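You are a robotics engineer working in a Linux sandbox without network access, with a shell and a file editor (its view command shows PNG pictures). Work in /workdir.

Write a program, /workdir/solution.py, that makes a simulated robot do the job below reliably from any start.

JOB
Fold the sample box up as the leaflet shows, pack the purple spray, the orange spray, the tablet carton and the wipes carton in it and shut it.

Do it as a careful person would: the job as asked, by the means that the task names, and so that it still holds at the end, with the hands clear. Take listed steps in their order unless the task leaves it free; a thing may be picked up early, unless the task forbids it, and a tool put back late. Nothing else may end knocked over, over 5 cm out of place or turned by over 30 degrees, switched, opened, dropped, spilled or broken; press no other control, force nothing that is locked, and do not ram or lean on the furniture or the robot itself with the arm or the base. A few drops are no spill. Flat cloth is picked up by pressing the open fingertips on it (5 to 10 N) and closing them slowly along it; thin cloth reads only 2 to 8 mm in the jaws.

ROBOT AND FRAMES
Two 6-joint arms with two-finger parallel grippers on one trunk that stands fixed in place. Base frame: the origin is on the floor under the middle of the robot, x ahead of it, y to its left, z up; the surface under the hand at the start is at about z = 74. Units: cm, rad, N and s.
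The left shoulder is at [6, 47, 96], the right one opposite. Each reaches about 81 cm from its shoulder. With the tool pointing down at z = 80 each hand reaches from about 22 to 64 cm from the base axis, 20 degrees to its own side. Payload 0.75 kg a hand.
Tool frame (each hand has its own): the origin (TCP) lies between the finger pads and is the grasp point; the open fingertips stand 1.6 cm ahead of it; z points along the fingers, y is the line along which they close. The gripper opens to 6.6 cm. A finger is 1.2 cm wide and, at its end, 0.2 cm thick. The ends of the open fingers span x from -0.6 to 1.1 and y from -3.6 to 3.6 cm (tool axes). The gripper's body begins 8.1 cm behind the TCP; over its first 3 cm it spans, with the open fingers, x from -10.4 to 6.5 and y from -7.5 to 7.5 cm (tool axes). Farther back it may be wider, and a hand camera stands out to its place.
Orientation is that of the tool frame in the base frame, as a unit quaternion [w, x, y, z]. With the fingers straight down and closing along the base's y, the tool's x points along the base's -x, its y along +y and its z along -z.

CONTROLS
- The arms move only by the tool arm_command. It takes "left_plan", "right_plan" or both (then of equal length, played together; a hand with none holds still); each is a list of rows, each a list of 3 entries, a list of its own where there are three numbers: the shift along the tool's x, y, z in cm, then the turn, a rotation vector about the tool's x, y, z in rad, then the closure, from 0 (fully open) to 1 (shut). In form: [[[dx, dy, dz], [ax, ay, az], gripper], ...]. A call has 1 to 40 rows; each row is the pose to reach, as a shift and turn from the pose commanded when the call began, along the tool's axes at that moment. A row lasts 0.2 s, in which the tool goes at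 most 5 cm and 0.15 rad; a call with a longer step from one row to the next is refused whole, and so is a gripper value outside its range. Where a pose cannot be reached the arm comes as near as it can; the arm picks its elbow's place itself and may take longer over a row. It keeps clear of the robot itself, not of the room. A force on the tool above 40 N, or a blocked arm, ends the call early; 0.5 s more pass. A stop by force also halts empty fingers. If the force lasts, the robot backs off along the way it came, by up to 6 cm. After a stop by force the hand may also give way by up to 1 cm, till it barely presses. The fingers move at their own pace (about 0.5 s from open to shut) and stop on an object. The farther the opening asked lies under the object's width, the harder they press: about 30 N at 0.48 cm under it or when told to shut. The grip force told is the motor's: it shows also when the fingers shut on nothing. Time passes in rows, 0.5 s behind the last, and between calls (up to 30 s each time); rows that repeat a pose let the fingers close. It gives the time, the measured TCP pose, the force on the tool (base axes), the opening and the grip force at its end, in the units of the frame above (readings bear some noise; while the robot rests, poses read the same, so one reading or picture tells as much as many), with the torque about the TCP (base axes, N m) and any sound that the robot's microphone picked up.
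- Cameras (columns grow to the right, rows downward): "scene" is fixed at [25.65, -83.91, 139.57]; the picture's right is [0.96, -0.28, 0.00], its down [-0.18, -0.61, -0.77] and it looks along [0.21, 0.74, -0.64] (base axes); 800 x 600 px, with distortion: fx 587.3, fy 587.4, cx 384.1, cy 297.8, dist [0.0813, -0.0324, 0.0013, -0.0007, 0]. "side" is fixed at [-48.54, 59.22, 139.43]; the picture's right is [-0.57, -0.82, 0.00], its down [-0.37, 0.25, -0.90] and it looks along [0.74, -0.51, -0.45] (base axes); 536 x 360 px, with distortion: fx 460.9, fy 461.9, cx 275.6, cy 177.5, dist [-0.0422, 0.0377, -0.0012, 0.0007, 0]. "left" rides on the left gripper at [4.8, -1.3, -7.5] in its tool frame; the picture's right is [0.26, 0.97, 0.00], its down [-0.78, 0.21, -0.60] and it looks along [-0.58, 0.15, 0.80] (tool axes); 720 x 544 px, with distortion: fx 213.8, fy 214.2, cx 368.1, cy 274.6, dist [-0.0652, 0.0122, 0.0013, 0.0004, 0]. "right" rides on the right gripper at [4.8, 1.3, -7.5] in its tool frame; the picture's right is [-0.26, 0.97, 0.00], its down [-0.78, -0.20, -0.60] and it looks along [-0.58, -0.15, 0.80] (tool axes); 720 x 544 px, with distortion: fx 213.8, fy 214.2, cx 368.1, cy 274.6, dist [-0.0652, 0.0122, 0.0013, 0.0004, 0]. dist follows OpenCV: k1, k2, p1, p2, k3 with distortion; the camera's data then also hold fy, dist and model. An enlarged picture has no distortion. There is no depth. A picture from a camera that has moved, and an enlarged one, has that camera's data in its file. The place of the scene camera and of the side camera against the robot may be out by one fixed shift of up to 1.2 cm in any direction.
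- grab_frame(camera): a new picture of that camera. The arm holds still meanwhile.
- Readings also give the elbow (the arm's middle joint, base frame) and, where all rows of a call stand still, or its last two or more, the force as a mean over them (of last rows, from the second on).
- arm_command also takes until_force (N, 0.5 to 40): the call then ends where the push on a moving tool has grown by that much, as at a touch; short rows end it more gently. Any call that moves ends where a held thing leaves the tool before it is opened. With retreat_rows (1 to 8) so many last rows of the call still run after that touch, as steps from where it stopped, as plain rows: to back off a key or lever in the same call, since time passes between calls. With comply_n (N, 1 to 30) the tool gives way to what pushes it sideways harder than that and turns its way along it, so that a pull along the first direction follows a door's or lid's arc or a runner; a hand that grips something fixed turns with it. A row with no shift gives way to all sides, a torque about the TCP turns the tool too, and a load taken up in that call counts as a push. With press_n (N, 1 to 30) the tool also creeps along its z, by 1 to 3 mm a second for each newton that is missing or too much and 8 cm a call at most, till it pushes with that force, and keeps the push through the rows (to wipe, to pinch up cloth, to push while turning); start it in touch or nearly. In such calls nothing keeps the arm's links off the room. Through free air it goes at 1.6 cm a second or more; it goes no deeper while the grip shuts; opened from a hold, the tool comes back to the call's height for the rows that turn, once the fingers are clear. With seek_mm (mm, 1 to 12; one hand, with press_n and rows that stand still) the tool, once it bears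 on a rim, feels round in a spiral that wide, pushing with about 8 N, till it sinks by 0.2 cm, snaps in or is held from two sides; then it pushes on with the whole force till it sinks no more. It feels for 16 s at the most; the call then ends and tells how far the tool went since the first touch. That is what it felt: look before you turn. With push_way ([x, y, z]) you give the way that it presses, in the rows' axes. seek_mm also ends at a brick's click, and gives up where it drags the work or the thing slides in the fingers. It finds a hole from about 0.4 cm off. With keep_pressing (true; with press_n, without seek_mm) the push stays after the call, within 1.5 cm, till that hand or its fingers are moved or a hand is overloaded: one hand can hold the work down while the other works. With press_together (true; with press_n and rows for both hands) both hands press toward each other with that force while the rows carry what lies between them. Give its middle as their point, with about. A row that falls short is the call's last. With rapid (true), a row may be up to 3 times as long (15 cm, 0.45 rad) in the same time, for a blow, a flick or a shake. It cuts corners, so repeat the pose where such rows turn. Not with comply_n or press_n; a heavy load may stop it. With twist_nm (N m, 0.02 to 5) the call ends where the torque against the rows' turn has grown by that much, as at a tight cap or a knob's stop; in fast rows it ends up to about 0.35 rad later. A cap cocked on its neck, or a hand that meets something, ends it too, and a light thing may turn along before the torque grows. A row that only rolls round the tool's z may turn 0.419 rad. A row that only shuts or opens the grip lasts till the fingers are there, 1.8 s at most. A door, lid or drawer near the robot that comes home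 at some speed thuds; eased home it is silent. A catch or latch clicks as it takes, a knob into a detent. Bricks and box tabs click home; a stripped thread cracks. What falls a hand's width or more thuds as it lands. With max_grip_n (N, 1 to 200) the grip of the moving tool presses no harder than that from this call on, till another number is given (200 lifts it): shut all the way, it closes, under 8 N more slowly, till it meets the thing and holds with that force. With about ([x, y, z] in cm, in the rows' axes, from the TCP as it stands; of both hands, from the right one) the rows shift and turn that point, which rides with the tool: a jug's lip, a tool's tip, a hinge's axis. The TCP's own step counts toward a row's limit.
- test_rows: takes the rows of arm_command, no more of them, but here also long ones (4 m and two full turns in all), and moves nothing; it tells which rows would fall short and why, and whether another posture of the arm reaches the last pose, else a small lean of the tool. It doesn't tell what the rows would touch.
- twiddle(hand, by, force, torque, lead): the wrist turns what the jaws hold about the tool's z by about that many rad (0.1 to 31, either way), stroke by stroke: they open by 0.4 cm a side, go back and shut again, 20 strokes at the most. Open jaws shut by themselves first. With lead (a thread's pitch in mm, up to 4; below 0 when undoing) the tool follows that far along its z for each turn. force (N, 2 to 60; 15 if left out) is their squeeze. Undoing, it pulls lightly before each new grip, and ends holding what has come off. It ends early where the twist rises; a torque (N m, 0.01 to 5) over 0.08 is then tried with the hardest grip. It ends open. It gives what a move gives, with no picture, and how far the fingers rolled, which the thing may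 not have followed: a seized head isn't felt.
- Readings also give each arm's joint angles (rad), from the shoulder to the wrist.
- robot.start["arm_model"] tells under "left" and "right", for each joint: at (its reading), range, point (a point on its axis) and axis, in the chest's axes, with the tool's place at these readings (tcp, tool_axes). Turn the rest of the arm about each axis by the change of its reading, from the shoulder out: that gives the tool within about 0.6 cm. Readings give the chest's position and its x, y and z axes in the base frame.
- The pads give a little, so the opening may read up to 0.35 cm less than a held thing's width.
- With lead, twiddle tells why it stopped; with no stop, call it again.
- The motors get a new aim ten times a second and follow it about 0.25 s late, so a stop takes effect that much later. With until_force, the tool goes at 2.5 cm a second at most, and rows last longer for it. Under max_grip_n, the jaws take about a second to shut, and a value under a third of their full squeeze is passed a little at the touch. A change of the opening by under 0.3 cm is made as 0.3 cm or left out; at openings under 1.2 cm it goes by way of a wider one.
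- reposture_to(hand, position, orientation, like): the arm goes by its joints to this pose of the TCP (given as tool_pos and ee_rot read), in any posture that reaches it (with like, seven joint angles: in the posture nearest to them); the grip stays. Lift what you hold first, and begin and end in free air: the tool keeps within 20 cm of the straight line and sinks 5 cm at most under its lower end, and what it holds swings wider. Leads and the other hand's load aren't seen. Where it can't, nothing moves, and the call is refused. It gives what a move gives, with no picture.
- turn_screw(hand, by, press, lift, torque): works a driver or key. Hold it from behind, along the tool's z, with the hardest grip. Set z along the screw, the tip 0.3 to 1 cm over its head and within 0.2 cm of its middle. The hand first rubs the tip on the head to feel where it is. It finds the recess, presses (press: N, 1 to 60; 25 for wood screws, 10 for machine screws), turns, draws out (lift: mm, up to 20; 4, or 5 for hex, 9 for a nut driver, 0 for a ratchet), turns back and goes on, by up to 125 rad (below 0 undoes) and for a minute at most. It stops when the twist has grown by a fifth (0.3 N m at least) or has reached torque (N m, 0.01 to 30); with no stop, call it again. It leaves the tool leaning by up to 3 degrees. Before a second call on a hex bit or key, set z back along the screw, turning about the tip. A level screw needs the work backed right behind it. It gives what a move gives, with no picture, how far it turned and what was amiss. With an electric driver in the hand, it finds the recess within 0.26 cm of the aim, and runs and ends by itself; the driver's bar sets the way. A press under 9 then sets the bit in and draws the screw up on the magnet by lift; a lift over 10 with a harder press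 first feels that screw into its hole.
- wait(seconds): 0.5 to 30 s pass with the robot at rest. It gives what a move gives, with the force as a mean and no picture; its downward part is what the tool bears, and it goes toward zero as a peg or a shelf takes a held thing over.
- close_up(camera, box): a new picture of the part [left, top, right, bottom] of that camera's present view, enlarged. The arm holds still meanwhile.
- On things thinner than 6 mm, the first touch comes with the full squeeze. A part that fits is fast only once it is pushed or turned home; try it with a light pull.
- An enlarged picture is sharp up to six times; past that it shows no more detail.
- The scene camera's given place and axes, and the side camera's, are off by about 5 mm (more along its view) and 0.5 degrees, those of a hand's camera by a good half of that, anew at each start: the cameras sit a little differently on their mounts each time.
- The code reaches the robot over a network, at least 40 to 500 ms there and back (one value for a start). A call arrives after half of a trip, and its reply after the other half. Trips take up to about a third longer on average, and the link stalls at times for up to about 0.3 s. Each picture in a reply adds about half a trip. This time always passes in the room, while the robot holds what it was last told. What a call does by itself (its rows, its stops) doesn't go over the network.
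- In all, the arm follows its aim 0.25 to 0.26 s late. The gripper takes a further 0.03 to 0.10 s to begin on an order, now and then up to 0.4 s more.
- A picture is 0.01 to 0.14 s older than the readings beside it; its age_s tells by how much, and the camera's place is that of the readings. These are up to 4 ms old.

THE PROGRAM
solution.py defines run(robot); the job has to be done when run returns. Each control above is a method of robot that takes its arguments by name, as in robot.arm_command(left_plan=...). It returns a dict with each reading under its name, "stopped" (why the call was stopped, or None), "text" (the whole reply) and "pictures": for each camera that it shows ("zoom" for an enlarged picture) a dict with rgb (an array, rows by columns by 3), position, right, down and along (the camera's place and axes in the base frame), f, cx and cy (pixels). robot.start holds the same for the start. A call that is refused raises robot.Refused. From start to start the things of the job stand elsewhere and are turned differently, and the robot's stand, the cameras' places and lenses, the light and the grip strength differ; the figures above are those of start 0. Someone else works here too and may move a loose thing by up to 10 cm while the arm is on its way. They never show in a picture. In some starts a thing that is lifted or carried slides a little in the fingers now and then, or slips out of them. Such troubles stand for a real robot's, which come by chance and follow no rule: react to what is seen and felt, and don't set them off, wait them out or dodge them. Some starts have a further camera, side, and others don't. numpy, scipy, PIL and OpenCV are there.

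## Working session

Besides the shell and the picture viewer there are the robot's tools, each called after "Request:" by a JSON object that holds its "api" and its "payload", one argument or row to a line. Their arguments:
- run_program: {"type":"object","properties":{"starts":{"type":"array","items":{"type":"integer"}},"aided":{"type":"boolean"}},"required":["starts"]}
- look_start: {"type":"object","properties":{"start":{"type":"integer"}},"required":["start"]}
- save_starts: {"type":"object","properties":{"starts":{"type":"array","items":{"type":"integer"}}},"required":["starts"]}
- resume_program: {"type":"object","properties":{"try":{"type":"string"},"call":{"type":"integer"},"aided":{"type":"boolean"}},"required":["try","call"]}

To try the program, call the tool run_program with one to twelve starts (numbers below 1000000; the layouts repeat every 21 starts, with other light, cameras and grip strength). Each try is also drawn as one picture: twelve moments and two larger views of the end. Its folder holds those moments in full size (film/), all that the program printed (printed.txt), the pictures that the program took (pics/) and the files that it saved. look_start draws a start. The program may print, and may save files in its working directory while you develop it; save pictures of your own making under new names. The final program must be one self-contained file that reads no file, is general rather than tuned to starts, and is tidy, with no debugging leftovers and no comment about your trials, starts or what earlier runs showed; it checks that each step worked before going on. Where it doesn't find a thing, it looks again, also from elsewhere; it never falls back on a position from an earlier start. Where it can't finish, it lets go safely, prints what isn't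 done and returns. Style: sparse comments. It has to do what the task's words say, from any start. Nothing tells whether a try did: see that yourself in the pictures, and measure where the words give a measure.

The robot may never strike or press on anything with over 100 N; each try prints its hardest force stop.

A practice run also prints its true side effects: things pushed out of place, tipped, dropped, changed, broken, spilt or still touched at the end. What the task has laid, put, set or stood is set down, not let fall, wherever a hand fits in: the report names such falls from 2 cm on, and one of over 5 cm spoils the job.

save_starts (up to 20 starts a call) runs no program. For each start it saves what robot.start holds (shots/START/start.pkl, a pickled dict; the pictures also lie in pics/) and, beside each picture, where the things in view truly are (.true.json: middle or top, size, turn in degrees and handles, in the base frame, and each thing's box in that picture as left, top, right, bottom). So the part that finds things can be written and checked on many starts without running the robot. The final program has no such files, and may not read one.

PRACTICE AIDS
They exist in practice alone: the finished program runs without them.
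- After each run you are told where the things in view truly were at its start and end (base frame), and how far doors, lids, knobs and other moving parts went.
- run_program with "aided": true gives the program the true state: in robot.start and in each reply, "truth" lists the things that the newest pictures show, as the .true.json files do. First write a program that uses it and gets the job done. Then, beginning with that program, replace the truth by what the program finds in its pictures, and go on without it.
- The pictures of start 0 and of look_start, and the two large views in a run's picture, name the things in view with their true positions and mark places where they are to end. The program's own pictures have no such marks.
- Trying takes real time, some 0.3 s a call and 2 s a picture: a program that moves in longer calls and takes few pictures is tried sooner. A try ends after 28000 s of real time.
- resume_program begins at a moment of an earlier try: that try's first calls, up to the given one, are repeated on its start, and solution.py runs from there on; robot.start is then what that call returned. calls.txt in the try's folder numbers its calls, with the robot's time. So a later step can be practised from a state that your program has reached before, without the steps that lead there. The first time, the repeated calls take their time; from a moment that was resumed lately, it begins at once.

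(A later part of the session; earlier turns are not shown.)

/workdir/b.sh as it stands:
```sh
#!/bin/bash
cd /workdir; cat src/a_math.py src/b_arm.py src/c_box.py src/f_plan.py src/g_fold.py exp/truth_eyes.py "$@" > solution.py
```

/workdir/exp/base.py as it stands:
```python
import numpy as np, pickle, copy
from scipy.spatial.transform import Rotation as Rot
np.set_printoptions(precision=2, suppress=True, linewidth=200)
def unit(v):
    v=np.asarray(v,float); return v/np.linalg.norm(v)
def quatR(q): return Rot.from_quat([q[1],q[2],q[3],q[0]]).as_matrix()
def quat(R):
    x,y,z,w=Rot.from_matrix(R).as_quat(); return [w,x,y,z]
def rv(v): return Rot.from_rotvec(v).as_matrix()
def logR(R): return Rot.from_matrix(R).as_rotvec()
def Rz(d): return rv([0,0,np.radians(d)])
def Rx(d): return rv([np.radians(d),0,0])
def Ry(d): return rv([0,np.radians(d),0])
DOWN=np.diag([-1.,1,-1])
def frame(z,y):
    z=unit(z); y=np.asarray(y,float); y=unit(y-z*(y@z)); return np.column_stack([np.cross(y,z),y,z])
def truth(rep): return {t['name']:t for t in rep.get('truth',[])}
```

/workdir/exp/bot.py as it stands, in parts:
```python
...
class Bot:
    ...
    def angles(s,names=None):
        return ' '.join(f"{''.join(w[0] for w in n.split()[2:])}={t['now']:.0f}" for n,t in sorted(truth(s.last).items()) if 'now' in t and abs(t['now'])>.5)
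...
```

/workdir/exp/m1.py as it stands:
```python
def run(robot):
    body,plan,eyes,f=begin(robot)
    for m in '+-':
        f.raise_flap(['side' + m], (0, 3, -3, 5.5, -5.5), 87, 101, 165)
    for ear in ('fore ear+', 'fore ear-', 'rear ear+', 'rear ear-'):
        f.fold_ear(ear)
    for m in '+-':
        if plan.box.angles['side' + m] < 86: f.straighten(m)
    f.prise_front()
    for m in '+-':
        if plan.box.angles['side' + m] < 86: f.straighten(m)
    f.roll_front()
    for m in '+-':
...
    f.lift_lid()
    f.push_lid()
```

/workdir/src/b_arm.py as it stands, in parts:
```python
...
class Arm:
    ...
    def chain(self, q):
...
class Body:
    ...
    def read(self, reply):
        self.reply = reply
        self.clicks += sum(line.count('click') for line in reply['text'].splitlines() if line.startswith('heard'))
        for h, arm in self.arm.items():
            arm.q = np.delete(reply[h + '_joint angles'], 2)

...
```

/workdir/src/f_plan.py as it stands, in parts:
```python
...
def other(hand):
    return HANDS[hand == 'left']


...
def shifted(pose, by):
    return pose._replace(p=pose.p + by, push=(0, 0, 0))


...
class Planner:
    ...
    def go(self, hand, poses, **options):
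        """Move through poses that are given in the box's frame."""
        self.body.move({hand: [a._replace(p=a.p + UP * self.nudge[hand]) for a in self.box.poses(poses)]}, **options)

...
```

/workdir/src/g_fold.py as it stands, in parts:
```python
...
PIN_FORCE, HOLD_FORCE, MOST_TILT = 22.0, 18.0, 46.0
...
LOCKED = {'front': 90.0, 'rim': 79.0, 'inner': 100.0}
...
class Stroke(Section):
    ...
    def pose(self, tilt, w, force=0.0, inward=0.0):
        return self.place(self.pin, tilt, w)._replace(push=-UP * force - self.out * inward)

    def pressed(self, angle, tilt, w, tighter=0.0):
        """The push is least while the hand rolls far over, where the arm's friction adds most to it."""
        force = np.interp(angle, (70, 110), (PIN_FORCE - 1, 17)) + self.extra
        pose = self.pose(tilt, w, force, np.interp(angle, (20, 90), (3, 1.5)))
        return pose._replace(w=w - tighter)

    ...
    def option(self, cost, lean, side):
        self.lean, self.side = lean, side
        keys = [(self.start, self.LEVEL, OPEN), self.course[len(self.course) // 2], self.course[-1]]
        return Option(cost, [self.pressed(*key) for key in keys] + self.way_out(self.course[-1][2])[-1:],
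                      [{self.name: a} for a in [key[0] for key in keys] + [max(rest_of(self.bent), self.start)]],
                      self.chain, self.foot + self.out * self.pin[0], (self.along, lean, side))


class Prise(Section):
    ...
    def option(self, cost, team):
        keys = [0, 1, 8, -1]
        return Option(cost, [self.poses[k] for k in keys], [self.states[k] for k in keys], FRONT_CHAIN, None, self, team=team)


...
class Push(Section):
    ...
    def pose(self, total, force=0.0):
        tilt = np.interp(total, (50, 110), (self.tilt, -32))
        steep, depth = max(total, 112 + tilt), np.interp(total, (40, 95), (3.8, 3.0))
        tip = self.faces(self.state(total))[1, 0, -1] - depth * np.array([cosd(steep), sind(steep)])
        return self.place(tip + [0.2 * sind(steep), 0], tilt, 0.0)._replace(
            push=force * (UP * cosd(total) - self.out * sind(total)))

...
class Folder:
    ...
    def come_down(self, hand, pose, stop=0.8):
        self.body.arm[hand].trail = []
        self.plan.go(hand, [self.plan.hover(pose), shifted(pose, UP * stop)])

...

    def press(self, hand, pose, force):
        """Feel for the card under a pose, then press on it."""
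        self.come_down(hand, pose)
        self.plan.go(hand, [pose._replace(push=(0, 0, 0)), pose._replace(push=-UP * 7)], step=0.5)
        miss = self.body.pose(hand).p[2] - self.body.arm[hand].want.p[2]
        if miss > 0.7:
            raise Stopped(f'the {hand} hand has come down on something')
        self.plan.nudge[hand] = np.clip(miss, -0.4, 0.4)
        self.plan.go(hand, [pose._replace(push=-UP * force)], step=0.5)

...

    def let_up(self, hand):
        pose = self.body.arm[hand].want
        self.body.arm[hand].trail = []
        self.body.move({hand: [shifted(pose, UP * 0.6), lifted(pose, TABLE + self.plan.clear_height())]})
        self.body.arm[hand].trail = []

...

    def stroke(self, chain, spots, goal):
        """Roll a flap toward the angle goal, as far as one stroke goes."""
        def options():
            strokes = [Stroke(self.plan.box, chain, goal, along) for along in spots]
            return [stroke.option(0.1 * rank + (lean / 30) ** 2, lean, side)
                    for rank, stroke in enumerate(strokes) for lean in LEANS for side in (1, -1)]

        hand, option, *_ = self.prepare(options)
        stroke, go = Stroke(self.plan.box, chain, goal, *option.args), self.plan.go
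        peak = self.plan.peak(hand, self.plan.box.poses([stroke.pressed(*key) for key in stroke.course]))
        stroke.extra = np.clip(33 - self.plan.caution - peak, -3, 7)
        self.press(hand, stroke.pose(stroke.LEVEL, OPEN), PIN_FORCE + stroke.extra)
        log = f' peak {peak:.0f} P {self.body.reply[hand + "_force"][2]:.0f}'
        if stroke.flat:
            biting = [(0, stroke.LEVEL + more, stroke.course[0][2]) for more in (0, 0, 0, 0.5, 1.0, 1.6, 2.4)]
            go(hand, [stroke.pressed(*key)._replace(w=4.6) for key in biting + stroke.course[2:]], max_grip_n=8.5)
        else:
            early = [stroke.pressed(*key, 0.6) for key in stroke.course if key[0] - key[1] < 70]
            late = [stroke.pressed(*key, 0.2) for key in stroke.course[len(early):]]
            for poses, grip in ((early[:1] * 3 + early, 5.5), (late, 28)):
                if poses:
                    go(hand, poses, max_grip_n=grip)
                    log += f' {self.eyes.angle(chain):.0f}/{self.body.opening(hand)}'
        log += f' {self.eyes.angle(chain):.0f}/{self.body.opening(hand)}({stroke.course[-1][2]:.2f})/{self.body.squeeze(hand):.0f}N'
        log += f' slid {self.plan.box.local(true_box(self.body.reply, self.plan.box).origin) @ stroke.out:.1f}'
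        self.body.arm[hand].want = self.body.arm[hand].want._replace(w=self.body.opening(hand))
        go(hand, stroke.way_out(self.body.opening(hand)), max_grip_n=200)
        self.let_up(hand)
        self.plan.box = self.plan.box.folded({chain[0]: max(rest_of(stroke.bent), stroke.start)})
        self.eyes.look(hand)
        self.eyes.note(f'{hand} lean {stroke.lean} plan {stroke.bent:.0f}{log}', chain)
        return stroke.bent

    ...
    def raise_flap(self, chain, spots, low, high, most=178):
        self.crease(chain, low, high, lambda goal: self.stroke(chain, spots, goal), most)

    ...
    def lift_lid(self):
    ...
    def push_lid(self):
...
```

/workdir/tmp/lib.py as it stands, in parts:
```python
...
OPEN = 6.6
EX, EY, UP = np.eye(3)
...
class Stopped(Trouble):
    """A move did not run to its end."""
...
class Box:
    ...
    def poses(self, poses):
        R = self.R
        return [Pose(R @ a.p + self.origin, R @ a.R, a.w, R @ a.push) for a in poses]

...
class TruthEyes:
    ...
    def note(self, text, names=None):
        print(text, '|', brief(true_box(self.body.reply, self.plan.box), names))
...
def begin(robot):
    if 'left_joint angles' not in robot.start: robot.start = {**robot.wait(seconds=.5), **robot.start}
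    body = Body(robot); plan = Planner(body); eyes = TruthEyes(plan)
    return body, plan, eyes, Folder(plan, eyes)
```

```bash
cd /workdir; python3 - <<'E'
s=open('src/g_fold.py').read()
old=s[s.index("    def press(self, hand, pose, force):"):s.index("    def let_up")]
new='''    def press(self, hand, pose, force, wide=None):
        """Feel for the card under a pose, then press on it; the hand may come down more widely open."""
        self.come_down(hand, wide or pose, 0.5 if wide else 0.8)
        self.plan.go(hand, [shifted(pose, UP * 0.3)] * 2 * bool(wide) + [shifted(pose, 0), pose._replace(push=-UP * 7)], step=0.5)
        miss = self.body.pose(hand).p[2] - self.body.arm[hand].want.p[2]
        if miss > 0.7:
            raise Stopped(f'the {hand} hand has come down on something')
        self.plan.nudge[hand] = np.clip(miss, -0.4, 0.4)
        self.plan.go(hand, [pose._replace(push=-UP * force)], step=0.5)

    def hold_down(self, choice, force=HOLD_FORCE):
        self.press(other(choice.hand), choice.hold.poses[0], force)

'''
s=s.replace(old,new)
old="""        self.press(hand, stroke.pose(stroke.LEVEL, OPEN), PIN_FORCE + stroke.extra)
"""
new="""        wide, near = [stroke.pose(stroke.LEVEL, w) for w in (OPEN, stroke.course[0][2] + 0.2)]
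        self.press(hand, wide if stroke.flat else near, PIN_FORCE + stroke.extra, None if stroke.flat else wide)
"""
assert old in s
s=s.replace(old,new)
open('src/g_fold.py','w').write(s)
E
./b.sh exp/m1.py; python3 -m cProfile -s tottime mock.py 9 | grep -A22 "mock ok" | cut -c1-150
```

```text
mock ok 989.4 349
         17900335 function calls (17882240 primitive calls) in 26.783 seconds

   Ordered by: internal time

   ncalls  tottime  percall  cumtime  percall filename:lineno(function)
    49909    3.256    0.000    4.573    0.000 solution.py:154(reading)
   539961    2.480    0.000    2.480    0.000 {method 'reduce' of 'numpy.ufunc' objects}
    19696    2.070    0.000    2.856    0.000 solution.py:129(solve)
   269577    1.162    0.000    1.436    0.000 solution.py:370(at)
   149500    0.924    0.000    0.924    0.000 {Rodrigues}
    16630    0.850    0.000    9.939    0.001 solution.py:508(strain)
   229157    0.557    0.000    1.214    0.000 shape_base.py:220(vstack)
    93780    0.545    0.000    0.637    0.000 shape_base.py:380(stack)
   111008    0.540    0.000    1.130    0.000 solution.py:399(finger_corners)
   273312    0.531    0.000    0.831    0.000 numeric.py:1420(normalize_axis_tuple)
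    82917    0.445    0.000    1.729    0.000 solution.py:446(hand_corners)
    13917    0.427    0.000    1.857    0.000 solution.py:411(housing_gap)
    16893    0.414    0.000    0.719    0.000 solution.py:359(poses)
    23016    0.389    0.000    0.780    0.000 numeric.py:2373(isclose)
    83502    0.385    0.000    1.075    0.000 solution.py:414(<genexpr>)
   229157    0.382    0.000    0.580    0.000 shape_base.py:80(atleast_2d)
    19420    0.376    0.000    1.438    0.000 solution.py:38(rotvec)
```

Request:
{"api": "run_program", "payload": {
  "starts": [9],
  "aided": true
}}

```text
start 9: the program crashed; ended at 1025 s after 846 calls; force stops 1, the hardest at 40 N; side effects: sample box front is still touched; picture: runs/077_start9/film.png
truly, at the start (base frame, cm): sample box middle [38.3, -8.9, 74.1], turned 176.0 degrees; purple spray middle [27.6, 26.2, 76.1], turned -92.0 degrees; sample box inside top [38.3, -9.1, 74.3], turned 176.0 degrees; orange spray middle [27.4, 19.8, 76.1], turned -92.0 degrees; tablet carton middle [50.3, 14.1, 75.1], turned 4.0 degrees; wipes carton middle [51.7, 25.2, 75.0], turned 37.0 degrees; bottle rest middle [27.4, 23.0, 74.6], turned -92.0 degrees; sample box right side middle [26.3, -8.1, 74.1], turned to 0.0 degrees (shut 90.0, open 0.0); sample box right front ear middle [27.0, 2.6, 74.1], turned to -0.0 degrees (shut 90.0, open 0.0); sample box inner wall middle [39.4, 7.0, 74.1], turned to 0.0 degrees (shut 90.0, open 0.0); sample box right back ear middle [25.6, -18.6, 74.1], turned to 0.0 degrees (shut 90.0, open 0.0); sample box front wall middle [39.0, 1.6, 74.1], turned to -0.0 degrees (shut 90.0, open 0.0); sample box wall top middle [39.2, 4.4, 74.1], turned to -0.0 degrees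 (shut 90.0, open 0.0); sample box back wall middle [37.6, -19.5, 74.1], turned to -0.0 degrees (shut 90.0, open 0.0); sample box left side middle [50.3, -9.7, 74.1], turned to 0.0 degrees (shut 90.0, open 0.0); sample box right lid wing middle [25.9, -29.1, 74.1], turned to 0.0 degrees (shut 90.0, open 0.0)
truly, at the end (base frame, cm): sample box middle [28.9, -10.0, 74.2], turned -166.0 degrees; purple spray middle [27.6, 26.2, 76.1], turned -92.0 degrees; sample box inside top [28.9, -10.1, 74.3], turned -166.0 degrees; orange spray middle [27.4, 19.8, 76.1], turned -92.0 degrees; tablet carton middle [50.3, 14.1, 75.1], turned 4.0 degrees; wipes carton middle [51.7, 25.2, 75.0], turned 37.0 degrees; sample box left lid wing middle [44.6, -27.7, 74.2], turned to 0.1 degrees (shut 90.0, open 0.0); sample box lid middle [33.8, -30.0, 74.1], turned to 0.0 degrees (shut 90.0, open 0.0); sample box left back ear middle [37.5, -15.8, 76.5], turned to 92.1 degrees (shut 90.0, open 0.0); sample box lid flap middle [36.1, -39.3, 74.2], turned to 0.1 degrees (shut 90.0, open 0.0); sample box back wall middle [31.4, -20.2, 74.2], turned to -0.0 degrees (shut 90.0, open 0.0); sample box right back ear middle [24.0, -19.1, 76.5], turned to 92.7 degrees (shut 90.0, open 0.0); sample box right lid wing middle [23.2, -32.9, 74.2], turned to 0.1 degrees (shut 90.0, open 0.0); sample box left side middle [38.2, -7.7, 76.6], turned to 90.6 degrees (shut 90.0, open 0.0); bottle rest middle [27.4, 23.0, 74.6], turned -92.0 degrees; sample box right side middle [19.5, -12.3, 76.6], turned to 90.1 degrees (shut 90.0, open 0.0)
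truly, parts that move: sample box right side turns from 90 (shut) to 0 (open) degrees: 0 at the start, 0 to 161.3 on the way, 90.1 at the end; sample box right front ear turns from 90 (shut) to 0 (open) degrees: -0 at the start, -78.9 to 104.1 on the way, 89.6 at the end; sample box inner wall turns from 90 (shut) to 0 (open) degrees: 0 at the start, 0 to 110.5 on the way, 99 at the end; sample box right back ear turns from 90 (shut) to 0 (open) degrees: 0 at the start, -78.9 to 172 on the way, 92.7 at the end; sample box front wall turns from 90 (shut) to 0 (open) degrees: -0 at the start, -2.2 to 91.1 on the way, 89.5 at the end; sample box wall top turns from 90 (shut) to 0 (open) degrees: -0 at the start, -0 to 96.8 on the way, 80 at the end; sample box back wall turns from 90 (shut) to 0 (open) degrees: -0 at the start, -1.8 to 0.5 on the way, -0 at the end; sample box left side turns from 90 (shut) to 0 (open) degrees: 0 at the start, 0 to 161.6 on the way, 90.6 at the end
N 0.0 F [-10.  19.   4.]  | (31.9,-8.3,20) front=91 rim=12 inner=10 side+=89 side-=68 fore ear+=103 fore ear-=95
  85,48 op 0.59 N 0.5 F [-7. 11.  4.]  | (31.9,-8.3,20) front=91 rim=45 inner=12 side+=89 side-=75 fore ear+=106 fore ear-=104
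  84,71 op 4.51 N 1.6 F [ 0. -0.  7.]  | (31.9,-8.3,20) front=79 rim=90 inner=18 side+=90 side-=90 fore ear+=92 fore ear-=89
  86,90 op 4.0 N 1.8 F [ 0. -2. -1.]  | (31.9,-8.3,20) front=89 rim=97 inner=61 side+=91 side-=90 fore ear+=90 fore ear-=90
  89,90 op 2.77 N 2.2 F [-6.  7. -1.]  | (31.9,-8.3,20) front=89 rim=97 inner=61 side+=91 side-=90 fore ear+=90 fore ear-=90
  91,90 op 1.63 N 21.1 F [ 11. -21.  -7.]  | (31.9,-8.2,20) front=90 rim=76 inner=91 side+=91 side-=90 fore ear+=90 fore ear-=90
  seat op 0.93 N 11.5 clicks 0 | (31.9,-8.3,20) front=90 rim=74 inner=106
  seat op 0.96 N 8.0 clicks 2 | (31.9,-8.3,20) front=90 rim=80 inner=100
left front lean 12 | (31.8,-8.4,20) front=90 rim=80 inner=99
right lean -24 plan 51 peak 27 P 24 0/4.48(5.48)/0N slid -0.6 | (31.2,-8.7,20) wing+=0
right lean -24 plan 51 peak 27 P 24 0/4.51(5.48)/0N slid -0.6 | (30.6,-9.1,20) wing+=0
right lean -24 plan 51 peak 26 P 26 0/4.44(5.48)/0N slid -0.8 | (29.8,-9.6,21) wing+=0
right lean -24 plan 51 peak 26 P 25 0/4.74(5.48)/0N slid -0.4 | (29.5,-9.8,20) wing+=0
right lean -24 plan 51 peak 26 P 26 0/4.44(5.48)/0N slid -0.1 | (29.4,-9.9,19) wing+=0
right lean -24 plan 51 peak 25 P 25 0/4.48(5.48)/0N slid -0.1 | (29.3,-10.0,18) wing+=0
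right lean -24 plan 51 peak 25 P 26 0/4.62(5.48)/0N slid -0.1 | (29.1,-9.9,16) wing+=0
right lean -24 plan 51 peak 25 P 23 0/4.4(5.48)/0N slid -0.0 | (29.0,-9.9,15) wing+=0
right lean -24 plan 51 peak 24 P 26 0/4.59(5.48)/0N slid -0.0 | (28.9,-10.0,14) wing+=0
Traceback (most recent call last):
  File "solution.py", line 1232, in run
    f.raise_flap(['wing' + m], (0, 2, -2), 68, 80, 166)
    ~~~~~~~~~~~~^^^^^^^^^^^^^^^^^^^^^^^^^^^^^^^^^^^^^^^
  File "solution.py", line 999, in raise_flap
    self.crease(chain, low, high, lambda goal: self.stroke(chain, spots, goal), most)
    ~~~~~~~~~~~^^^^^^^^^^^^^^^^^^^^^^^^^^^^^^^^^^^^^^^^^^^^^^^^^^^^^^^^^^^^^^^^^^^^^^
  File "solution.py", line 996, in crease
    raise Trouble(f'the {chain[0]} does not stay up')
<run_path>.Trouble: the wing+ does not stay up
```

```bash
cd /workdir; cut -c1-150 runs/077_start9/printed.txt | head -42
```

```text
right lean 0 plan 43 peak 29 P 25 38/5.33(5.72)/7N slid -0.3 | (35.7,-10.4,-3) side+=15
right lean 0 plan 66 peak 29 P 24 65/4.77 65/4.77(4.95)/4N slid -0.2 | (35.4,-10.6,-4) side+=30
right lean 0 plan 85 peak 28 P 27 94/3.48 94/3.48(4.29)/0N slid -0.1 | (33.7,-10.6,-4) side+=47
right lean 0 plan 149 peak 29 P 26 100/3.15 139/1.26 139/1.26(1.22)/8N slid 0.0 | (33.5,-10.6,-4) side+=73
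right lean 0 plan 165 peak 27 P 26 148/1.29 148/1.29(1.16)/11N slid 0.1 | (33.2,-10.6,-4) side+=82
right lean 0 plan 165 peak 25 P 29 162/1.41 162/1.41(1.19)/19N slid 0.0 | (33.1,-10.6,-4) side+=90
right lean -12 plan 43 peak 34 P 23 36/4.96(5.72)/6N slid -0.1 | (38.9,-10.0,-5) side-=13
right lean -12 plan 64 peak 34 P 19 59/4.66 59/4.66(5.02)/5N slid 0.0 | (40.3,-9.7,-5) side-=27
right lean -12 plan 82 peak 33 P 24 85/3.74 85/3.74(4.43)/0N slid 0.0 | (41.2,-9.8,-5) side-=42
right lean -12 plan 129 peak 33 P 25 113/2.37 130/1.44 130/1.44(1.74)/0N slid 0.0 | (41.6,-9.8,-5) side-=69
right lean -12 plan 161 peak 33 P 21 157/1.44 157/1.44(1.31)/14N slid 0.1 | (38.5,-9.8,-2) side-=82
right lean -12 plan 165 peak 33 P 20 161/1.37 161/1.37(1.19)/18N slid 0.1 | (38.7,-9.8,-2) side-=88
left ear plan 171 bent (160, 82) | (33.2,-8.1,2) side+=82 fore ear+=83
left ear plan 182 bent (172, 82) | (33.3,-8.1,2) side+=82 fore ear+=92
left ear plan 171 bent (94, 94) | (35.7,-9.8,14) side-=94 fore ear-=94
right ear plan 171 bent (161, 79) | (35.8,-9.8,14) side+=79 rear ear+=83
right ear plan 182 bent (172, 76) | (35.8,-9.9,14) side+=76 rear ear+=92
stopped in row 18 (right hand): the force on the tool passed its limit at 40 N, of 27 rows
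right ear plan 171 bent (157, 80) | (37.9,-8.3,18) side-=78 rear ear-=82
right ear plan 182 bent (172, 66) | (37.9,-8.3,18) side-=70 rear ear-=93
right straighten | (37.5,-8.4,18) side+=91 side-=70
right straighten | (37.4,-8.4,18) side+=90 side-=89
  lifted right + op 0.18 N 32.9 | (37.5,-8.3,18) side+=82 side-=89
  down | (37.3,-8.4,18) front=4 rim=2 inner=2 side+=90 side-=89
  up | (37.3,-8.4,18) front=58 rim=8 inner=7 side+=90 side-=89
left prise | (37.2,-8.5,18) front=26 rim=1 inner=1 side+=89 side-=89
  55,19 op 0.18 N 0.1 F [-9. 16.  5.]  | (31.9,-8.3,20) front=60 rim=9 inner=8 side+=89 side-=67 fore ear+=92 fore ear-=76
  86,26 op 0.18 N 0.0 F [-10.  19.   4.]  | (31.9,-8.3,20) front=91 rim=12 inner=10 side+=89 side-=68 fore ear+=103 fore ear-=95
  85,48 op 0.59 N 0.5 F [-7. 11.  4.]  | (31.9,-8.3,20) front=91 rim=45 inner=12 side+=89 side-=75 fore ear+=106 fore ear-=104
  84,71 op 4.51 N 1.6 F [ 0. -0.  7.]  | (31.9,-8.3,20) front=79 rim=90 inner=18 side+=90 side-=90 fore ear+=92 fore ear-=89
  86,90 op 4.0 N 1.8 F [ 0. -2. -1.]  | (31.9,-8.3,20) front=89 rim=97 inner=61 side+=91 side-=90 fore ear+=90 fore ear-=90
  89,90 op 2.77 N 2.2 F [-6.  7. -1.]  | (31.9,-8.3,20) front=89 rim=97 inner=61 side+=91 side-=90 fore ear+=90 fore ear-=90
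  91,90 op 1.63 N 21.1 F [ 11. -21.  -7.]  | (31.9,-8.2,20) front=90 rim=76 inner=91 side+=91 side-=90 fore ear+=90 fore ear-=90
  seat op 0.93 N 11.5 clicks 0 | (31.9,-8.3,20) front=90 rim=74 inner=106
  seat op 0.96 N 8.0 clicks 2 | (31.9,-8.3,20) front=90 rim=80 inner=100
left front lean 12 | (31.8,-8.4,20) front=90 rim=80 inner=99
right lean -24 plan 51 peak 27 P 24 0/4.48(5.48)/0N slid -0.6 | (31.2,-8.7,20) wing+=0
right lean -24 plan 51 peak 27 P 24 0/4.51(5.48)/0N slid -0.6 | (30.6,-9.1,20) wing+=0
right lean -24 plan 51 peak 26 P 26 0/4.44(5.48)/0N slid -0.8 | (29.8,-9.6,21) wing+=0
right lean -24 plan 51 peak 26 P 25 0/4.74(5.48)/0N slid -0.4 | (29.5,-9.8,20) wing+=0
right lean -24 plan 51 peak 26 P 26 0/4.44(5.48)/0N slid -0.1 | (29.4,-9.9,19) wing+=0
right lean -24 plan 51 peak 25 P 25 0/4.48(5.48)/0N slid -0.1 | (29.3,-10.0,18) wing+=0
```

```bash
cd /workdir; grep -n "click" runs/077_start9/calls.txt | head; awk 'NR>640 && NR<690' runs/077_start9/calls.txt | cut -c1-110 | grep -v test_rows
```

```text
642 802.1 s arm_command
643 802.4 s grab_frame
644 804.4 s reposture_to
646 808.3 s arm_command
647 809.1 s reposture_to
649 813.4 s arm_command
650 814.2 s reposture_to
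652 815.3 s arm_command
653 815.4 s grab_frame
655 817.1 s arm_command
657 818.7 s arm_command
659 820.2 s arm_command
661 821.9 s arm_command
663 824.6 s arm_command
665 827.3 s arm_command
667 829.3 s arm_command
669 831.4 s arm_command
671 833.8 s arm_command
673 835.7 s arm_command
675 837.4 s arm_command
677 838.6 s arm_command
679 840.0 s arm_command
681 841.7 s arm_command
683 843.5 s arm_command
685 845.2 s arm_command
687 846.9 s arm_command
689 849.4 s arm_command
```

```bash
cd /workdir; awk 'NR>=684 && NR<700' runs/077_start9/calls.txt | tr '\n' ';'; python3 - <<'E'
s=open('/workdir/src/g_fold.py').read()
s=s.replace("def stroke(self, chain, spots, goal):","def stroke(self, chain, spots, goal):")
old="""            return [stroke.option(0.1 * rank + (lean / 30) ** 2, lean, side)
"""
new="""            return [stroke.option(0.1 * rank + (lean / (12 if stroke.flat else 30)) ** 2, lean, side)
"""
assert old in s
s=s.replace(old,new)
old="""            go(hand, [stroke.pressed(*key)._replace(w=4.6) for key in biting + stroke.course[2:]], max_grip_n=8.5)
"""
new="""            grip = 46 / stroke.lengths[0] + min(len(self.plan.failed), 4)
            go(hand, [stroke.pressed(*key)._replace(w=4.6) for key in biting + stroke.course[2:]], max_grip_n=grip)
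"""
assert old in s
s=s.replace(old,new)
old="""        self.eyes.note(f'{hand} lean {stroke.lean} plan"""
new="""        if self.plan.box.angles[chain[0]] < min(stroke.start + 3, 7):
            self.plan.failed.append(self.chosen)
        self.eyes.note(f'{hand} lean {stroke.lean} plan"""
s=s.replace(old,new)
open('/workdir/src/g_fold.py','w').write(s)
open('/workdir/exp/m4.py','w').write('''BOX=(31.8,-8.4,20)
ANGLES={'side+':90,'side-':90,'fore ear+':90,'fore ear-':90,'rear ear+':92,'rear ear-':93,**LOCKED}
def run(robot):
    body,plan,eyes,f=begin(robot)
    for m in '+-':
        f.raise_flap(['wing' + m], (0, 2, -2), 68, 80, 166)
    f.raise_flap(['flap'], (0, 3, -3), 55, 68, 166)
    f.lift_lid()
    f.push_lid()
''')
E
./b.sh exp/m4.py; python3 mock.py 9 | tail -1
```

```text
684 843.6 s test_rows;685 845.2 s arm_command;686 845.3 s test_rows;687 846.9 s arm_command;688 847.0 s test_rows;689 849.4 s arm_command;690 849.5 s grab_frame;691 850.4 s reposture_to;692 850.5 s test_rows;693 855.7 s arm_command;694 856.5 s reposture_to;695 856.7 s test_rows;696 861.5 s arm_command;697 861.5 s grab_frame;698 861.7 s test_rows;699 863.3 s arm_command;mock ok 385.8000000000002 132
```

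Request:
{"api": "resume_program", "payload": {
  "try": "077_start9",
  "call": 689,
  "aided": true
}}

```text
start 9: the program crashed; ended at 1167 s after 269 calls; force stops 8, the hardest at 40 N; side effects: none; picture: runs/078_start9/film.png
truly, at the start (base frame, cm): sample box middle [38.3, -8.9, 74.1], turned 176.0 degrees; purple spray middle [27.6, 26.2, 76.1], turned -92.0 degrees; sample box inside top [38.3, -9.1, 74.3], turned 176.0 degrees; orange spray middle [27.4, 19.8, 76.1], turned -92.0 degrees; tablet carton middle [50.3, 14.1, 75.1], turned 4.0 degrees; wipes carton middle [51.7, 25.2, 75.0], turned 37.0 degrees; bottle rest middle [27.4, 23.0, 74.6], turned -92.0 degrees; sample box right side middle [26.3, -8.1, 74.1], turned to 0.0 degrees (shut 90.0, open 0.0); sample box right front ear middle [27.0, 2.6, 74.1], turned to -0.0 degrees (shut 90.0, open 0.0); sample box inner wall middle [39.4, 7.0, 74.1], turned to 0.0 degrees (shut 90.0, open 0.0); sample box right back ear middle [25.6, -18.6, 74.1], turned to 0.0 degrees (shut 90.0, open 0.0); sample box front wall middle [39.0, 1.6, 74.1], turned to -0.0 degrees (shut 90.0, open 0.0); sample box wall top middle [39.2, 4.4, 74.1], turned to -0.0 degrees (shut 90.0, open 0.0); sample box back wall middle [37.6, -19.5, 74.1], turned to -0.0 degrees (shut 90.0, open 0.0); sample box left side middle [50.3, -9.7, 74.1], turned to 0.0 degrees (shut 90.0, open 0.0); sample box right lid wing middle [25.9, -29.1, 74.1], turned to 0.0 degrees (shut 90.0, open 0.0)
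truly, at the end (base frame, cm): sample box middle [37.7, -0.4, 74.2], turned -162.0 degrees; purple spray middle [27.6, 26.2, 76.1], turned -92.0 degrees; sample box inside top [37.7, -0.6, 74.3], turned -162.0 degrees; orange spray middle [27.4, 19.8, 76.1], turned -92.0 degrees; tablet carton middle [50.3, 14.1, 75.1], turned 4.0 degrees; wipes carton middle [51.7, 25.2, 75.0], turned 37.0 degrees; sample box right lid wing middle [33.8, -23.6, 75.2], turned to 36.1 degrees (shut 90.0, open 0.0); sample box lid middle [43.9, -20.0, 74.1], turned to 0.0 degrees (shut 90.0, open 0.0); sample box lid flap middle [46.9, -29.2, 74.2], turned to 0.1 degrees (shut 90.0, open 0.0); sample box right back ear middle [33.4, -9.8, 76.5], turned to 92.6 degrees (shut 90.0, open 0.0); sample box back wall middle [40.9, -10.5, 74.2], turned to -0.1 degrees (shut 90.0, open 0.0); sample box left lid wing middle [53.4, -17.3, 75.9], turned to 68.8 degrees (shut 90.0, open 0.0); sample box left back ear middle [46.6, -5.6, 76.5], turned to 92.1 degrees (shut 90.0, open 0.0); sample box right side middle [28.5, -3.3, 76.6], turned to 90.1 degrees (shut 90.0, open 0.0); bottle rest middle [27.4, 23.0, 74.6], turned -92.0 degrees; sample box left side middle [46.8, 2.5, 76.6], turned to 90.6 degrees (shut 90.0, open 0.0)
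truly, parts that move: sample box right side turns from 90 (shut) to 0 (open) degrees: 0 at the start, 0 to 161.3 on the way, 90.1 at the end; sample box right front ear turns from 90 (shut) to 0 (open) degrees: -0 at the start, -78.9 to 104.1 on the way, 89.6 at the end; sample box inner wall turns from 90 (shut) to 0 (open) degrees: 0 at the start, 0 to 110.5 on the way, 99 at the end; sample box right back ear turns from 90 (shut) to 0 (open) degrees: 0 at the start, -78.9 to 172 on the way, 92.6 at the end; sample box front wall turns from 90 (shut) to 0 (open) degrees: -0 at the start, -2.2 to 91.1 on the way, 89.5 at the end; sample box wall top turns from 90 (shut) to 0 (open) degrees: -0 at the start, -0 to 96.8 on the way, 80 at the end; sample box back wall turns from 90 (shut) to 0 (open) degrees: -0 at the start, -1.8 to 0.5 on the way, -0.1 at the end; sample box left side turns from 90 (shut) to 0 (open) degrees: 0 at the start, 0 to 161.6 on the way, 90.6 at the end
right lean -12 plan 51 peak 27 P 26 42/4.81(5.48)/7N slid -0.7 | (30.8,-8.8,20) wing+=17
right lean -24 plan 84 peak 28 P 27 74/4.03 74/4.03(4.23)/4N slid -0.5 | (30.2,-9.0,19) wing+=36
right lean -12 plan 134 peak 26 P 27 105/2.7 135/1.59 135/1.59(1.81)/0N slid -0.2 | (29.8,-9.1,19) wing+=69
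stopped in row 3 (right hand): the force on the tool passed its limit at 40 N, of 21 rows
stopped in row 3 (right hand): the force on the tool passed its limit at 40 N, of 21 rows
stopped in row 3 (right hand): the force on the tool passed its limit at 40 N, of 21 rows
stopped in row 3 (right hand): the force on the tool passed its limit at 40 N, of 21 rows
stopped in row 3 (right hand): the force on the tool passed its limit at 40 N, of 21 rows
stopped in row 3 (right hand): the force on the tool passed its limit at 40 N, of 21 rows
stopped in row 3 (right hand): the force on the tool passed its limit at 40 N, of 21 rows
right lean 0 plan 51 peak 34 P 21 16/4.59(5.48)/0N slid -0.2 | (37.6,-0.6,17) wing-=16
right lean -24 plan 79 peak 34 P 19 76/4.29 76/4.29(4.40)/5N slid 0.1 | (37.7,-0.4,18) wing-=36
Traceback (most recent call last):
  File "solution.py", line 1227, in run
    f.raise_flap(['wing' + m], (0, 2, -2), 68, 80, 166)
    ~~~~~~~~~~~~^^^^^^^^^^^^^^^^^^^^^^^^^^^^^^^^^^^^^^^
  File "solution.py", line 1002, in raise_flap
    self.crease(chain, low, high, lambda goal: self.stroke(chain, spots, goal), most)
    ~~~~~~~~~~~^^^^^^^^^^^^^^^^^^^^^^^^^^^^^^^^^^^^^^^^^^^^^^^^^^^^^^^^^^^^^^^^^^^^^^
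  File "solution.py", line 999, in crease
    raise Trouble(f'the {chain[0]} does not stay up')
<run_path>.Trouble: the wing- does not stay up
```

```bash
cd /workdir; ls runs | tail -1; cut -c1-150 runs/078_start9/printed.txt | head -16
```

```text
078_start9
right lean -12 plan 51 peak 27 P 26 42/4.81(5.48)/7N slid -0.7 | (30.8,-8.8,20) wing+=17
right lean -24 plan 84 peak 28 P 27 74/4.03 74/4.03(4.23)/4N slid -0.5 | (30.2,-9.0,19) wing+=36
right lean -12 plan 134 peak 26 P 27 105/2.7 135/1.59 135/1.59(1.81)/0N slid -0.2 | (29.8,-9.1,19) wing+=69
stopped in row 3 (right hand): the force on the tool passed its limit at 40 N, of 21 rows
stopped in row 3 (right hand): the force on the tool passed its limit at 40 N, of 21 rows
stopped in row 3 (right hand): the force on the tool passed its limit at 40 N, of 21 rows
stopped in row 3 (right hand): the force on the tool passed its limit at 40 N, of 21 rows
stopped in row 3 (right hand): the force on the tool passed its limit at 40 N, of 21 rows
stopped in row 3 (right hand): the force on the tool passed its limit at 40 N, of 21 rows
stopped in row 3 (right hand): the force on the tool passed its limit at 40 N, of 21 rows
right lean 0 plan 51 peak 34 P 21 16/4.59(5.48)/0N slid -0.2 | (37.6,-0.6,17) wing-=16
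right lean -24 plan 79 peak 34 P 19 76/4.29 76/4.29(4.40)/5N slid 0.1 | (37.7,-0.4,18) wing-=36
Traceback (most recent call last):
```

```bash
cd /workdir; ls runs | sed 's/_.*//' | uniq -d; for d in runs/007_start* runs/001* runs/002*; do echo $d; ls -l --time-style=full-iso $d/pics | awk 'NR>1{print $7}' | sort | sed -n '1p;$p'; ls -l --time-style=full-iso $d | awk 'NR>1{print $7,$9}'; done 2>/dev/null | head -40
```

```text
004
006
007
064
065
runs/007_start16
00:00:00.000000000
00:00:00.000000000
00:44:16.841561246 cal.pkl
00:00:00.000000000 calls.txt
00:44:24.757561579 film
00:00:00.000000000 film.png
00:44:15.191633295 pics
00:41:24.041409379 printed.txt
00:41:23.663433298 solution.py
runs/007_start9
00:00:00.000000000
00:00:00.000000000
00:00:00.000000000 calls.txt
00:44:00.089560539 film
00:00:00.000000000 film.png
00:43:51.609113667 pics
00:43:51.781560189 printed.txt
00:41:23.975043861 solution.py
runs/001*
runs/002_start0
00:00:00.000000000
00:00:00.000000000
00:00:00.000000000 calls.txt
00:28:57.649522476 film
00:00:00.000000000 film.png
00:28:52.590137809 pics
00:28:52.605522263 printed.txt
00:28:43.864780508 solution.py
```

```bash
cd /workdir; python3 - <<'E'
s=open('/workdir/src/g_fold.py').read()
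old=s[s.index("        wide, near = [stroke.pose"):s.index("        log = f' peak")]
new='''        wide = stroke.pose(stroke.LEVEL, OPEN)
        near = wide if stroke.flat else stroke.pose(stroke.LEVEL, stroke.course[0][2] + 0.2)
        self.press(hand, near, PIN_FORCE + stroke.extra, None if stroke.flat else wide)
        # as the jaws close about their middle, the pin takes the card along
        stroke.foot = stroke.foot + stroke.out * (near.w - stroke.course[0][2]) / 2
'''
s=s.replace(old,new)
open('/workdir/src/g_fold.py','w').write(s)
E
./b.sh exp/m4.py; python3 mock.py 9 | tail -1
```

```text
mock ok 385.8000000000002 132
```

Request:
{"api": "resume_program", "payload": {
  "try": "077_start9",
  "call": 689,
  "aided": true
}}

```text
start 9: the program crashed; ended at 1208 s after 284 calls; force stops 1, the hardest at 40 N; side effects: sample box lid is still touched; picture: runs/079_start9/film.png
truly, at the start (base frame, cm): sample box middle [38.3, -8.9, 74.1], turned 176.0 degrees; purple spray middle [27.6, 26.2, 76.1], turned -92.0 degrees; sample box inside top [38.3, -9.1, 74.3], turned 176.0 degrees; orange spray middle [27.4, 19.8, 76.1], turned -92.0 degrees; tablet carton middle [50.3, 14.1, 75.1], turned 4.0 degrees; wipes carton middle [51.7, 25.2, 75.0], turned 37.0 degrees; bottle rest middle [27.4, 23.0, 74.6], turned -92.0 degrees; sample box right side middle [26.3, -8.1, 74.1], turned to 0.0 degrees (shut 90.0, open 0.0); sample box right front ear middle [27.0, 2.6, 74.1], turned to -0.0 degrees (shut 90.0, open 0.0); sample box inner wall middle [39.4, 7.0, 74.1], turned to 0.0 degrees (shut 90.0, open 0.0); sample box right back ear middle [25.6, -18.6, 74.1], turned to 0.0 degrees (shut 90.0, open 0.0); sample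 box front wall middle [39.0, 1.6, 74.1], turned to -0.0 degrees (shut 90.0, open 0.0); sample box wall top middle [39.2, 4.4, 74.1], turned to -0.0 degrees (shut 90.0, open 0.0); sample box back wall middle [37.6, -19.5, 74.1], turned to -0.0 degrees (shut 90.0, open 0.0); sample box left side middle [50.3, -9.7, 74.1], turned to 0.0 degrees (shut 90.0, open 0.0); sample box right lid wing middle [25.9, -29.1, 74.1], turned to 0.0 degrees (shut 90.0, open 0.0)
truly, at the end (base frame, cm): sample box middle [32.2, 8.5, 74.2], turned -170.0 degrees; purple spray middle [27.4, 26.7, 76.1], turned -88.0 degrees; sample box inside top [32.3, 8.3, 74.3], turned -170.0 degrees; orange spray middle [27.4, 20.3, 76.1], turned -88.0 degrees; tablet carton middle [50.3, 14.1, 75.1], turned 4.0 degrees; wipes carton middle [51.7, 25.2, 75.0], turned 37.0 degrees; sample box lid middle [33.9, -1.1, 86.3], turned to 22.7 degrees (shut 90.0, open 0.0); sample box lid flap middle [33.5, 0.8, 94.9], turned to 57.8 degrees (shut 90.0, open 0.0); sample box back wall middle [33.7, -0.4, 76.4], turned to 68.7 degrees (shut 90.0, open 0.0); sample box left back ear middle [40.4, 2.2, 76.5], turned to 94.3 degrees (shut 90.0, open 0.0); sample box left side middle [41.7, 10.1, 76.6], turned to 90.3 degrees (shut 90.0, open 0.0); sample box wall top middle [30.9, 16.3, 78.9], turned to 93.9 degrees (shut 90.0, open 0.0); sample box inner wall middle [31.0, 15.9, 76.5], turned to 85.2 degrees (shut 90.0, open 0.0); sample box left lid wing middle [43.3, 2.3, 86.6], turned to 69.1 degrees (shut 90.0, open 0.0); sample box right back ear middle [26.6, -0.1, 76.6], turned to 94.6 degrees (shut 90.0, open 0.0); sample box front wall middle [30.9, 16.6, 76.6], turned to 89.4 degrees (shut 90.0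, open 0.0)
truly, parts that move: sample box right side turns from 90 (shut) to 0 (open) degrees: 0 at the start, 0 to 90.1 on the way, 90.1 at the end; sample box right front ear turns from 90 (shut) to 0 (open) degrees: -0 at the start, -0 to 89.6 on the way, 89.6 at the end; sample box inner wall turns from 90 (shut) to 0 (open) degrees: 0 at the start, 0 to 99 on the way, 85.2 at the end; sample box right back ear turns from 90 (shut) to 0 (open) degrees: 0 at the start, 0 to 94.6 on the way, 94.6 at the end; sample box front wall turns from 90 (shut) to 0 (open) degrees: -0 at the start, -0 to 89.6 on the way, 89.4 at the end; sample box wall top turns from 90 (shut) to 0 (open) degrees: -0 at the start, -0 to 93.9 on the way, 93.9 at the end; sample box back wall turns from 90 (shut) to 0 (open) degrees: -0 at the start, -0 to 84.3 on the way, 68.7 at the end; sample box left side turns from 90 (shut) to 0 (open) degrees: 0 at the start, 0 to 90.6 on the way, 90.3 at the end
N slid -0.2 | (30.0,-8.9,18) wing+=71
right lean 0 plan 51 peak 34 P 25 17/4.51(5.48)/0N slid -0.4 | (36.4,-2.3,15) wing-=17
stopped in row 21 (right hand): the held thing left the tool, of 21 rows
right lean 0 plan 130 peak 34 P 26 115/2.26 127/1.48 127/1.48(1.83)/0N slid -0.2 | (34.4,-3.2,19) wing-=68
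right lean -24 plan 134 peak 34 P 20 135/2.74 135/2.74(2.98)/0N slid 0.1 | (34.7,-3.0,19) wing-=74
right lean 0 plan 51 peak 33 P 23 42/4.77(5.49)/5N slid 0.0 | (34.6,-2.6,19) flap=16
right lean 0 plan 79 peak 33 P 23 75/4.22 75/4.22(4.40)/5N slid 0.1 | (34.6,-2.5,19) flap=36
right lean 0 plan 114 peak 32 P 17 105/2.77 114/2.37 114/2.37(2.70)/0N slid 0.1 | (34.5,-2.2,19) flap=58
  lifted ('-', 1, 88, 34) op 0.22 29 | (34.5,-2.7,18) back=28 lid=2 flap=58 rear ear+=92 rear ear-=93 wing+=70 wing-=88
  lifted ('-', 1, 88, 34) op 0.22 64 | (34.2,-2.5,16) back=59 lid=2 flap=58 rear ear+=92 rear ear-=93 wing+=70 wing-=87
  lifted ('-', 1, 88, 34) op 0.22 88 | (33.9,-2.3,14) back=84 lid=2 flap=58 rear ear+=92 rear ear-=93 wing+=70 wing-=88
lift | (33.8,-2.1,13) back=31 lid=-0 flap=58 rear ear+=92 rear ear-=93 wing+=70 wing-=74
before 0 -55 [[-0.8, -0.2, -0.6], [0.2, 0.8, -0.6], [0.6, -0.6, -0.6]] | (33.8,-2.1,13) back=31 lid=-0 flap=58 rear ear+=92 rear ear-=93 wing+=70 wing-=74
Traceback (most recent call last):
  File "solution.py", line 1233, in run
    f.push_lid()
    ~~~~~~~~~~^^
  File "solution.py", line 1164, in push_lid
    go(hand, [push.pose(total, 3) for total in push.totals], step=1.5)
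    ~~^^^^^^^^^^^^^^^^^^^^^^^^^^^^^^^^^^^^^^^^^^^^^^^^^^^^^^^^^^^^^^^^
  File "solution.py", line 589, in go
    self.body.move({hand: [a._replace(p=a.p + UP * self.nudge[hand]) for a in self.box.poses(poses)]}, **options)
    ~~~~~~~~~~~~~~^^^^^^^^^^^^^^^^^^^^^^^^^^^^^^^^^^^^^^^^^^^^^^^^^^^^^^^^^^^^^^^^^^^^^^^^^^^^^^^^^^^^^^^^^^^^^^^
  File "solution.py", line 242, in move
    self.send({h: aims[h][:n] for h in ways}, options)
    ~~~~~~~~~^^^^^^^^^^^^^^^^^^^^^^^^^^^^^^^^^^^^^^^^^
  File "solution.py", line 265, in send
    raise Stopped(f"{self.reply['stopped'].split(' (the readings')[0].split(';')[0]}, of {len(next(iter(aims.values())))} rows")
<run_path>.Stopped: stopped in row 38 (right hand): the force on the tool passed its limit at 40 N, of 38 rows
```

```bash
cd /workdir; cut -c1-150 runs/079_start9/printed.txt | head -16
```

```text
right lean -12 plan 51 peak 27 P 27 42/4.77(5.48)/7N slid -0.4 | (31.0,-8.7,20) wing+=17
right lean -24 plan 84 peak 28 P 24 71/3.92 71/3.92(4.23)/4N slid -0.5 | (30.3,-8.8,18) wing+=35
right lean -12 plan 134 peak 26 P 24 108/2.63 138/1.44 138/1.44(1.77)/0N slid -0.2 | (30.0,-8.9,18) wing+=71
right lean 0 plan 51 peak 34 P 25 17/4.51(5.48)/0N slid -0.4 | (36.4,-2.3,15) wing-=17
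stopped in row 21 (right hand): the held thing left the tool, of 21 rows
right lean 0 plan 130 peak 34 P 26 115/2.26 127/1.48 127/1.48(1.83)/0N slid -0.2 | (34.4,-3.2,19) wing-=68
right lean -24 plan 134 peak 34 P 20 135/2.74 135/2.74(2.98)/0N slid 0.1 | (34.7,-3.0,19) wing-=74
right lean 0 plan 51 peak 33 P 23 42/4.77(5.49)/5N slid 0.0 | (34.6,-2.6,19) flap=16
right lean 0 plan 79 peak 33 P 23 75/4.22 75/4.22(4.40)/5N slid 0.1 | (34.6,-2.5,19) flap=36
right lean 0 plan 114 peak 32 P 17 105/2.77 114/2.37 114/2.37(2.70)/0N slid 0.1 | (34.5,-2.2,19) flap=58
  lifted ('-', 1, 88, 34) op 0.22 29 | (34.5,-2.7,18) back=28 lid=2 flap=58 rear ear+=92 rear ear-=93 wing+=70 wing-=88
  lifted ('-', 1, 88, 34) op 0.22 64 | (34.2,-2.5,16) back=59 lid=2 flap=58 rear ear+=92 rear ear-=93 wing+=70 wing-=87
  lifted ('-', 1, 88, 34) op 0.22 88 | (33.9,-2.3,14) back=84 lid=2 flap=58 rear ear+=92 rear ear-=93 wing+=70 wing-=88
lift | (33.8,-2.1,13) back=31 lid=-0 flap=58 rear ear+=92 rear ear-=93 wing+=70 wing-=74
before 0 -55 [[-0.8, -0.2, -0.6], [0.2, 0.8, -0.6], [0.6, -0.6, -0.6]] | (33.8,-2.1,13) back=31 lid=-0 flap=58 rear ear+=92 rear ear-=93 wing+=70 wing
Traceback (most recent call last):
```

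```bash
cd /workdir; ls runs/079_start9/film runs/079_start9/pics | tail -32 | tr '\n' ' '; tail -12 runs/079_start9/calls.txt | tr '\n' ';'
```

```text
892_right.json 892_right.png 897_right.json 897_right.png 910_right.json 910_right.png 914_right.json 914_right.png 927_right.json 927_right.png 931_right.json 931_right.png 944_right.json 944_right.png 949_right.json 949_right.png 964_right.json 964_right.png 974_right.json 974_right.png 987_side.json 987_side.png 988_zoom.json 988_zoom.png 991_side.json 991_side.png 992_zoom.json 992_zoom.png 995_side.json 995_side.png 996_zoom.json 996_zoom.png 962 1192.3 s grab_frame;963 1192.4 s close_up;964 1192.5 s test_rows;965 1194.5 s arm_command;966 1194.6 s test_rows;967 1196.0 s arm_command;968 1196.1 s test_rows;969 1197.6 s arm_command;970 1197.8 s test_rows;971 1200.0 s arm_command;972 1200.1 s test_rows;973 1208.2 s arm_command;
```

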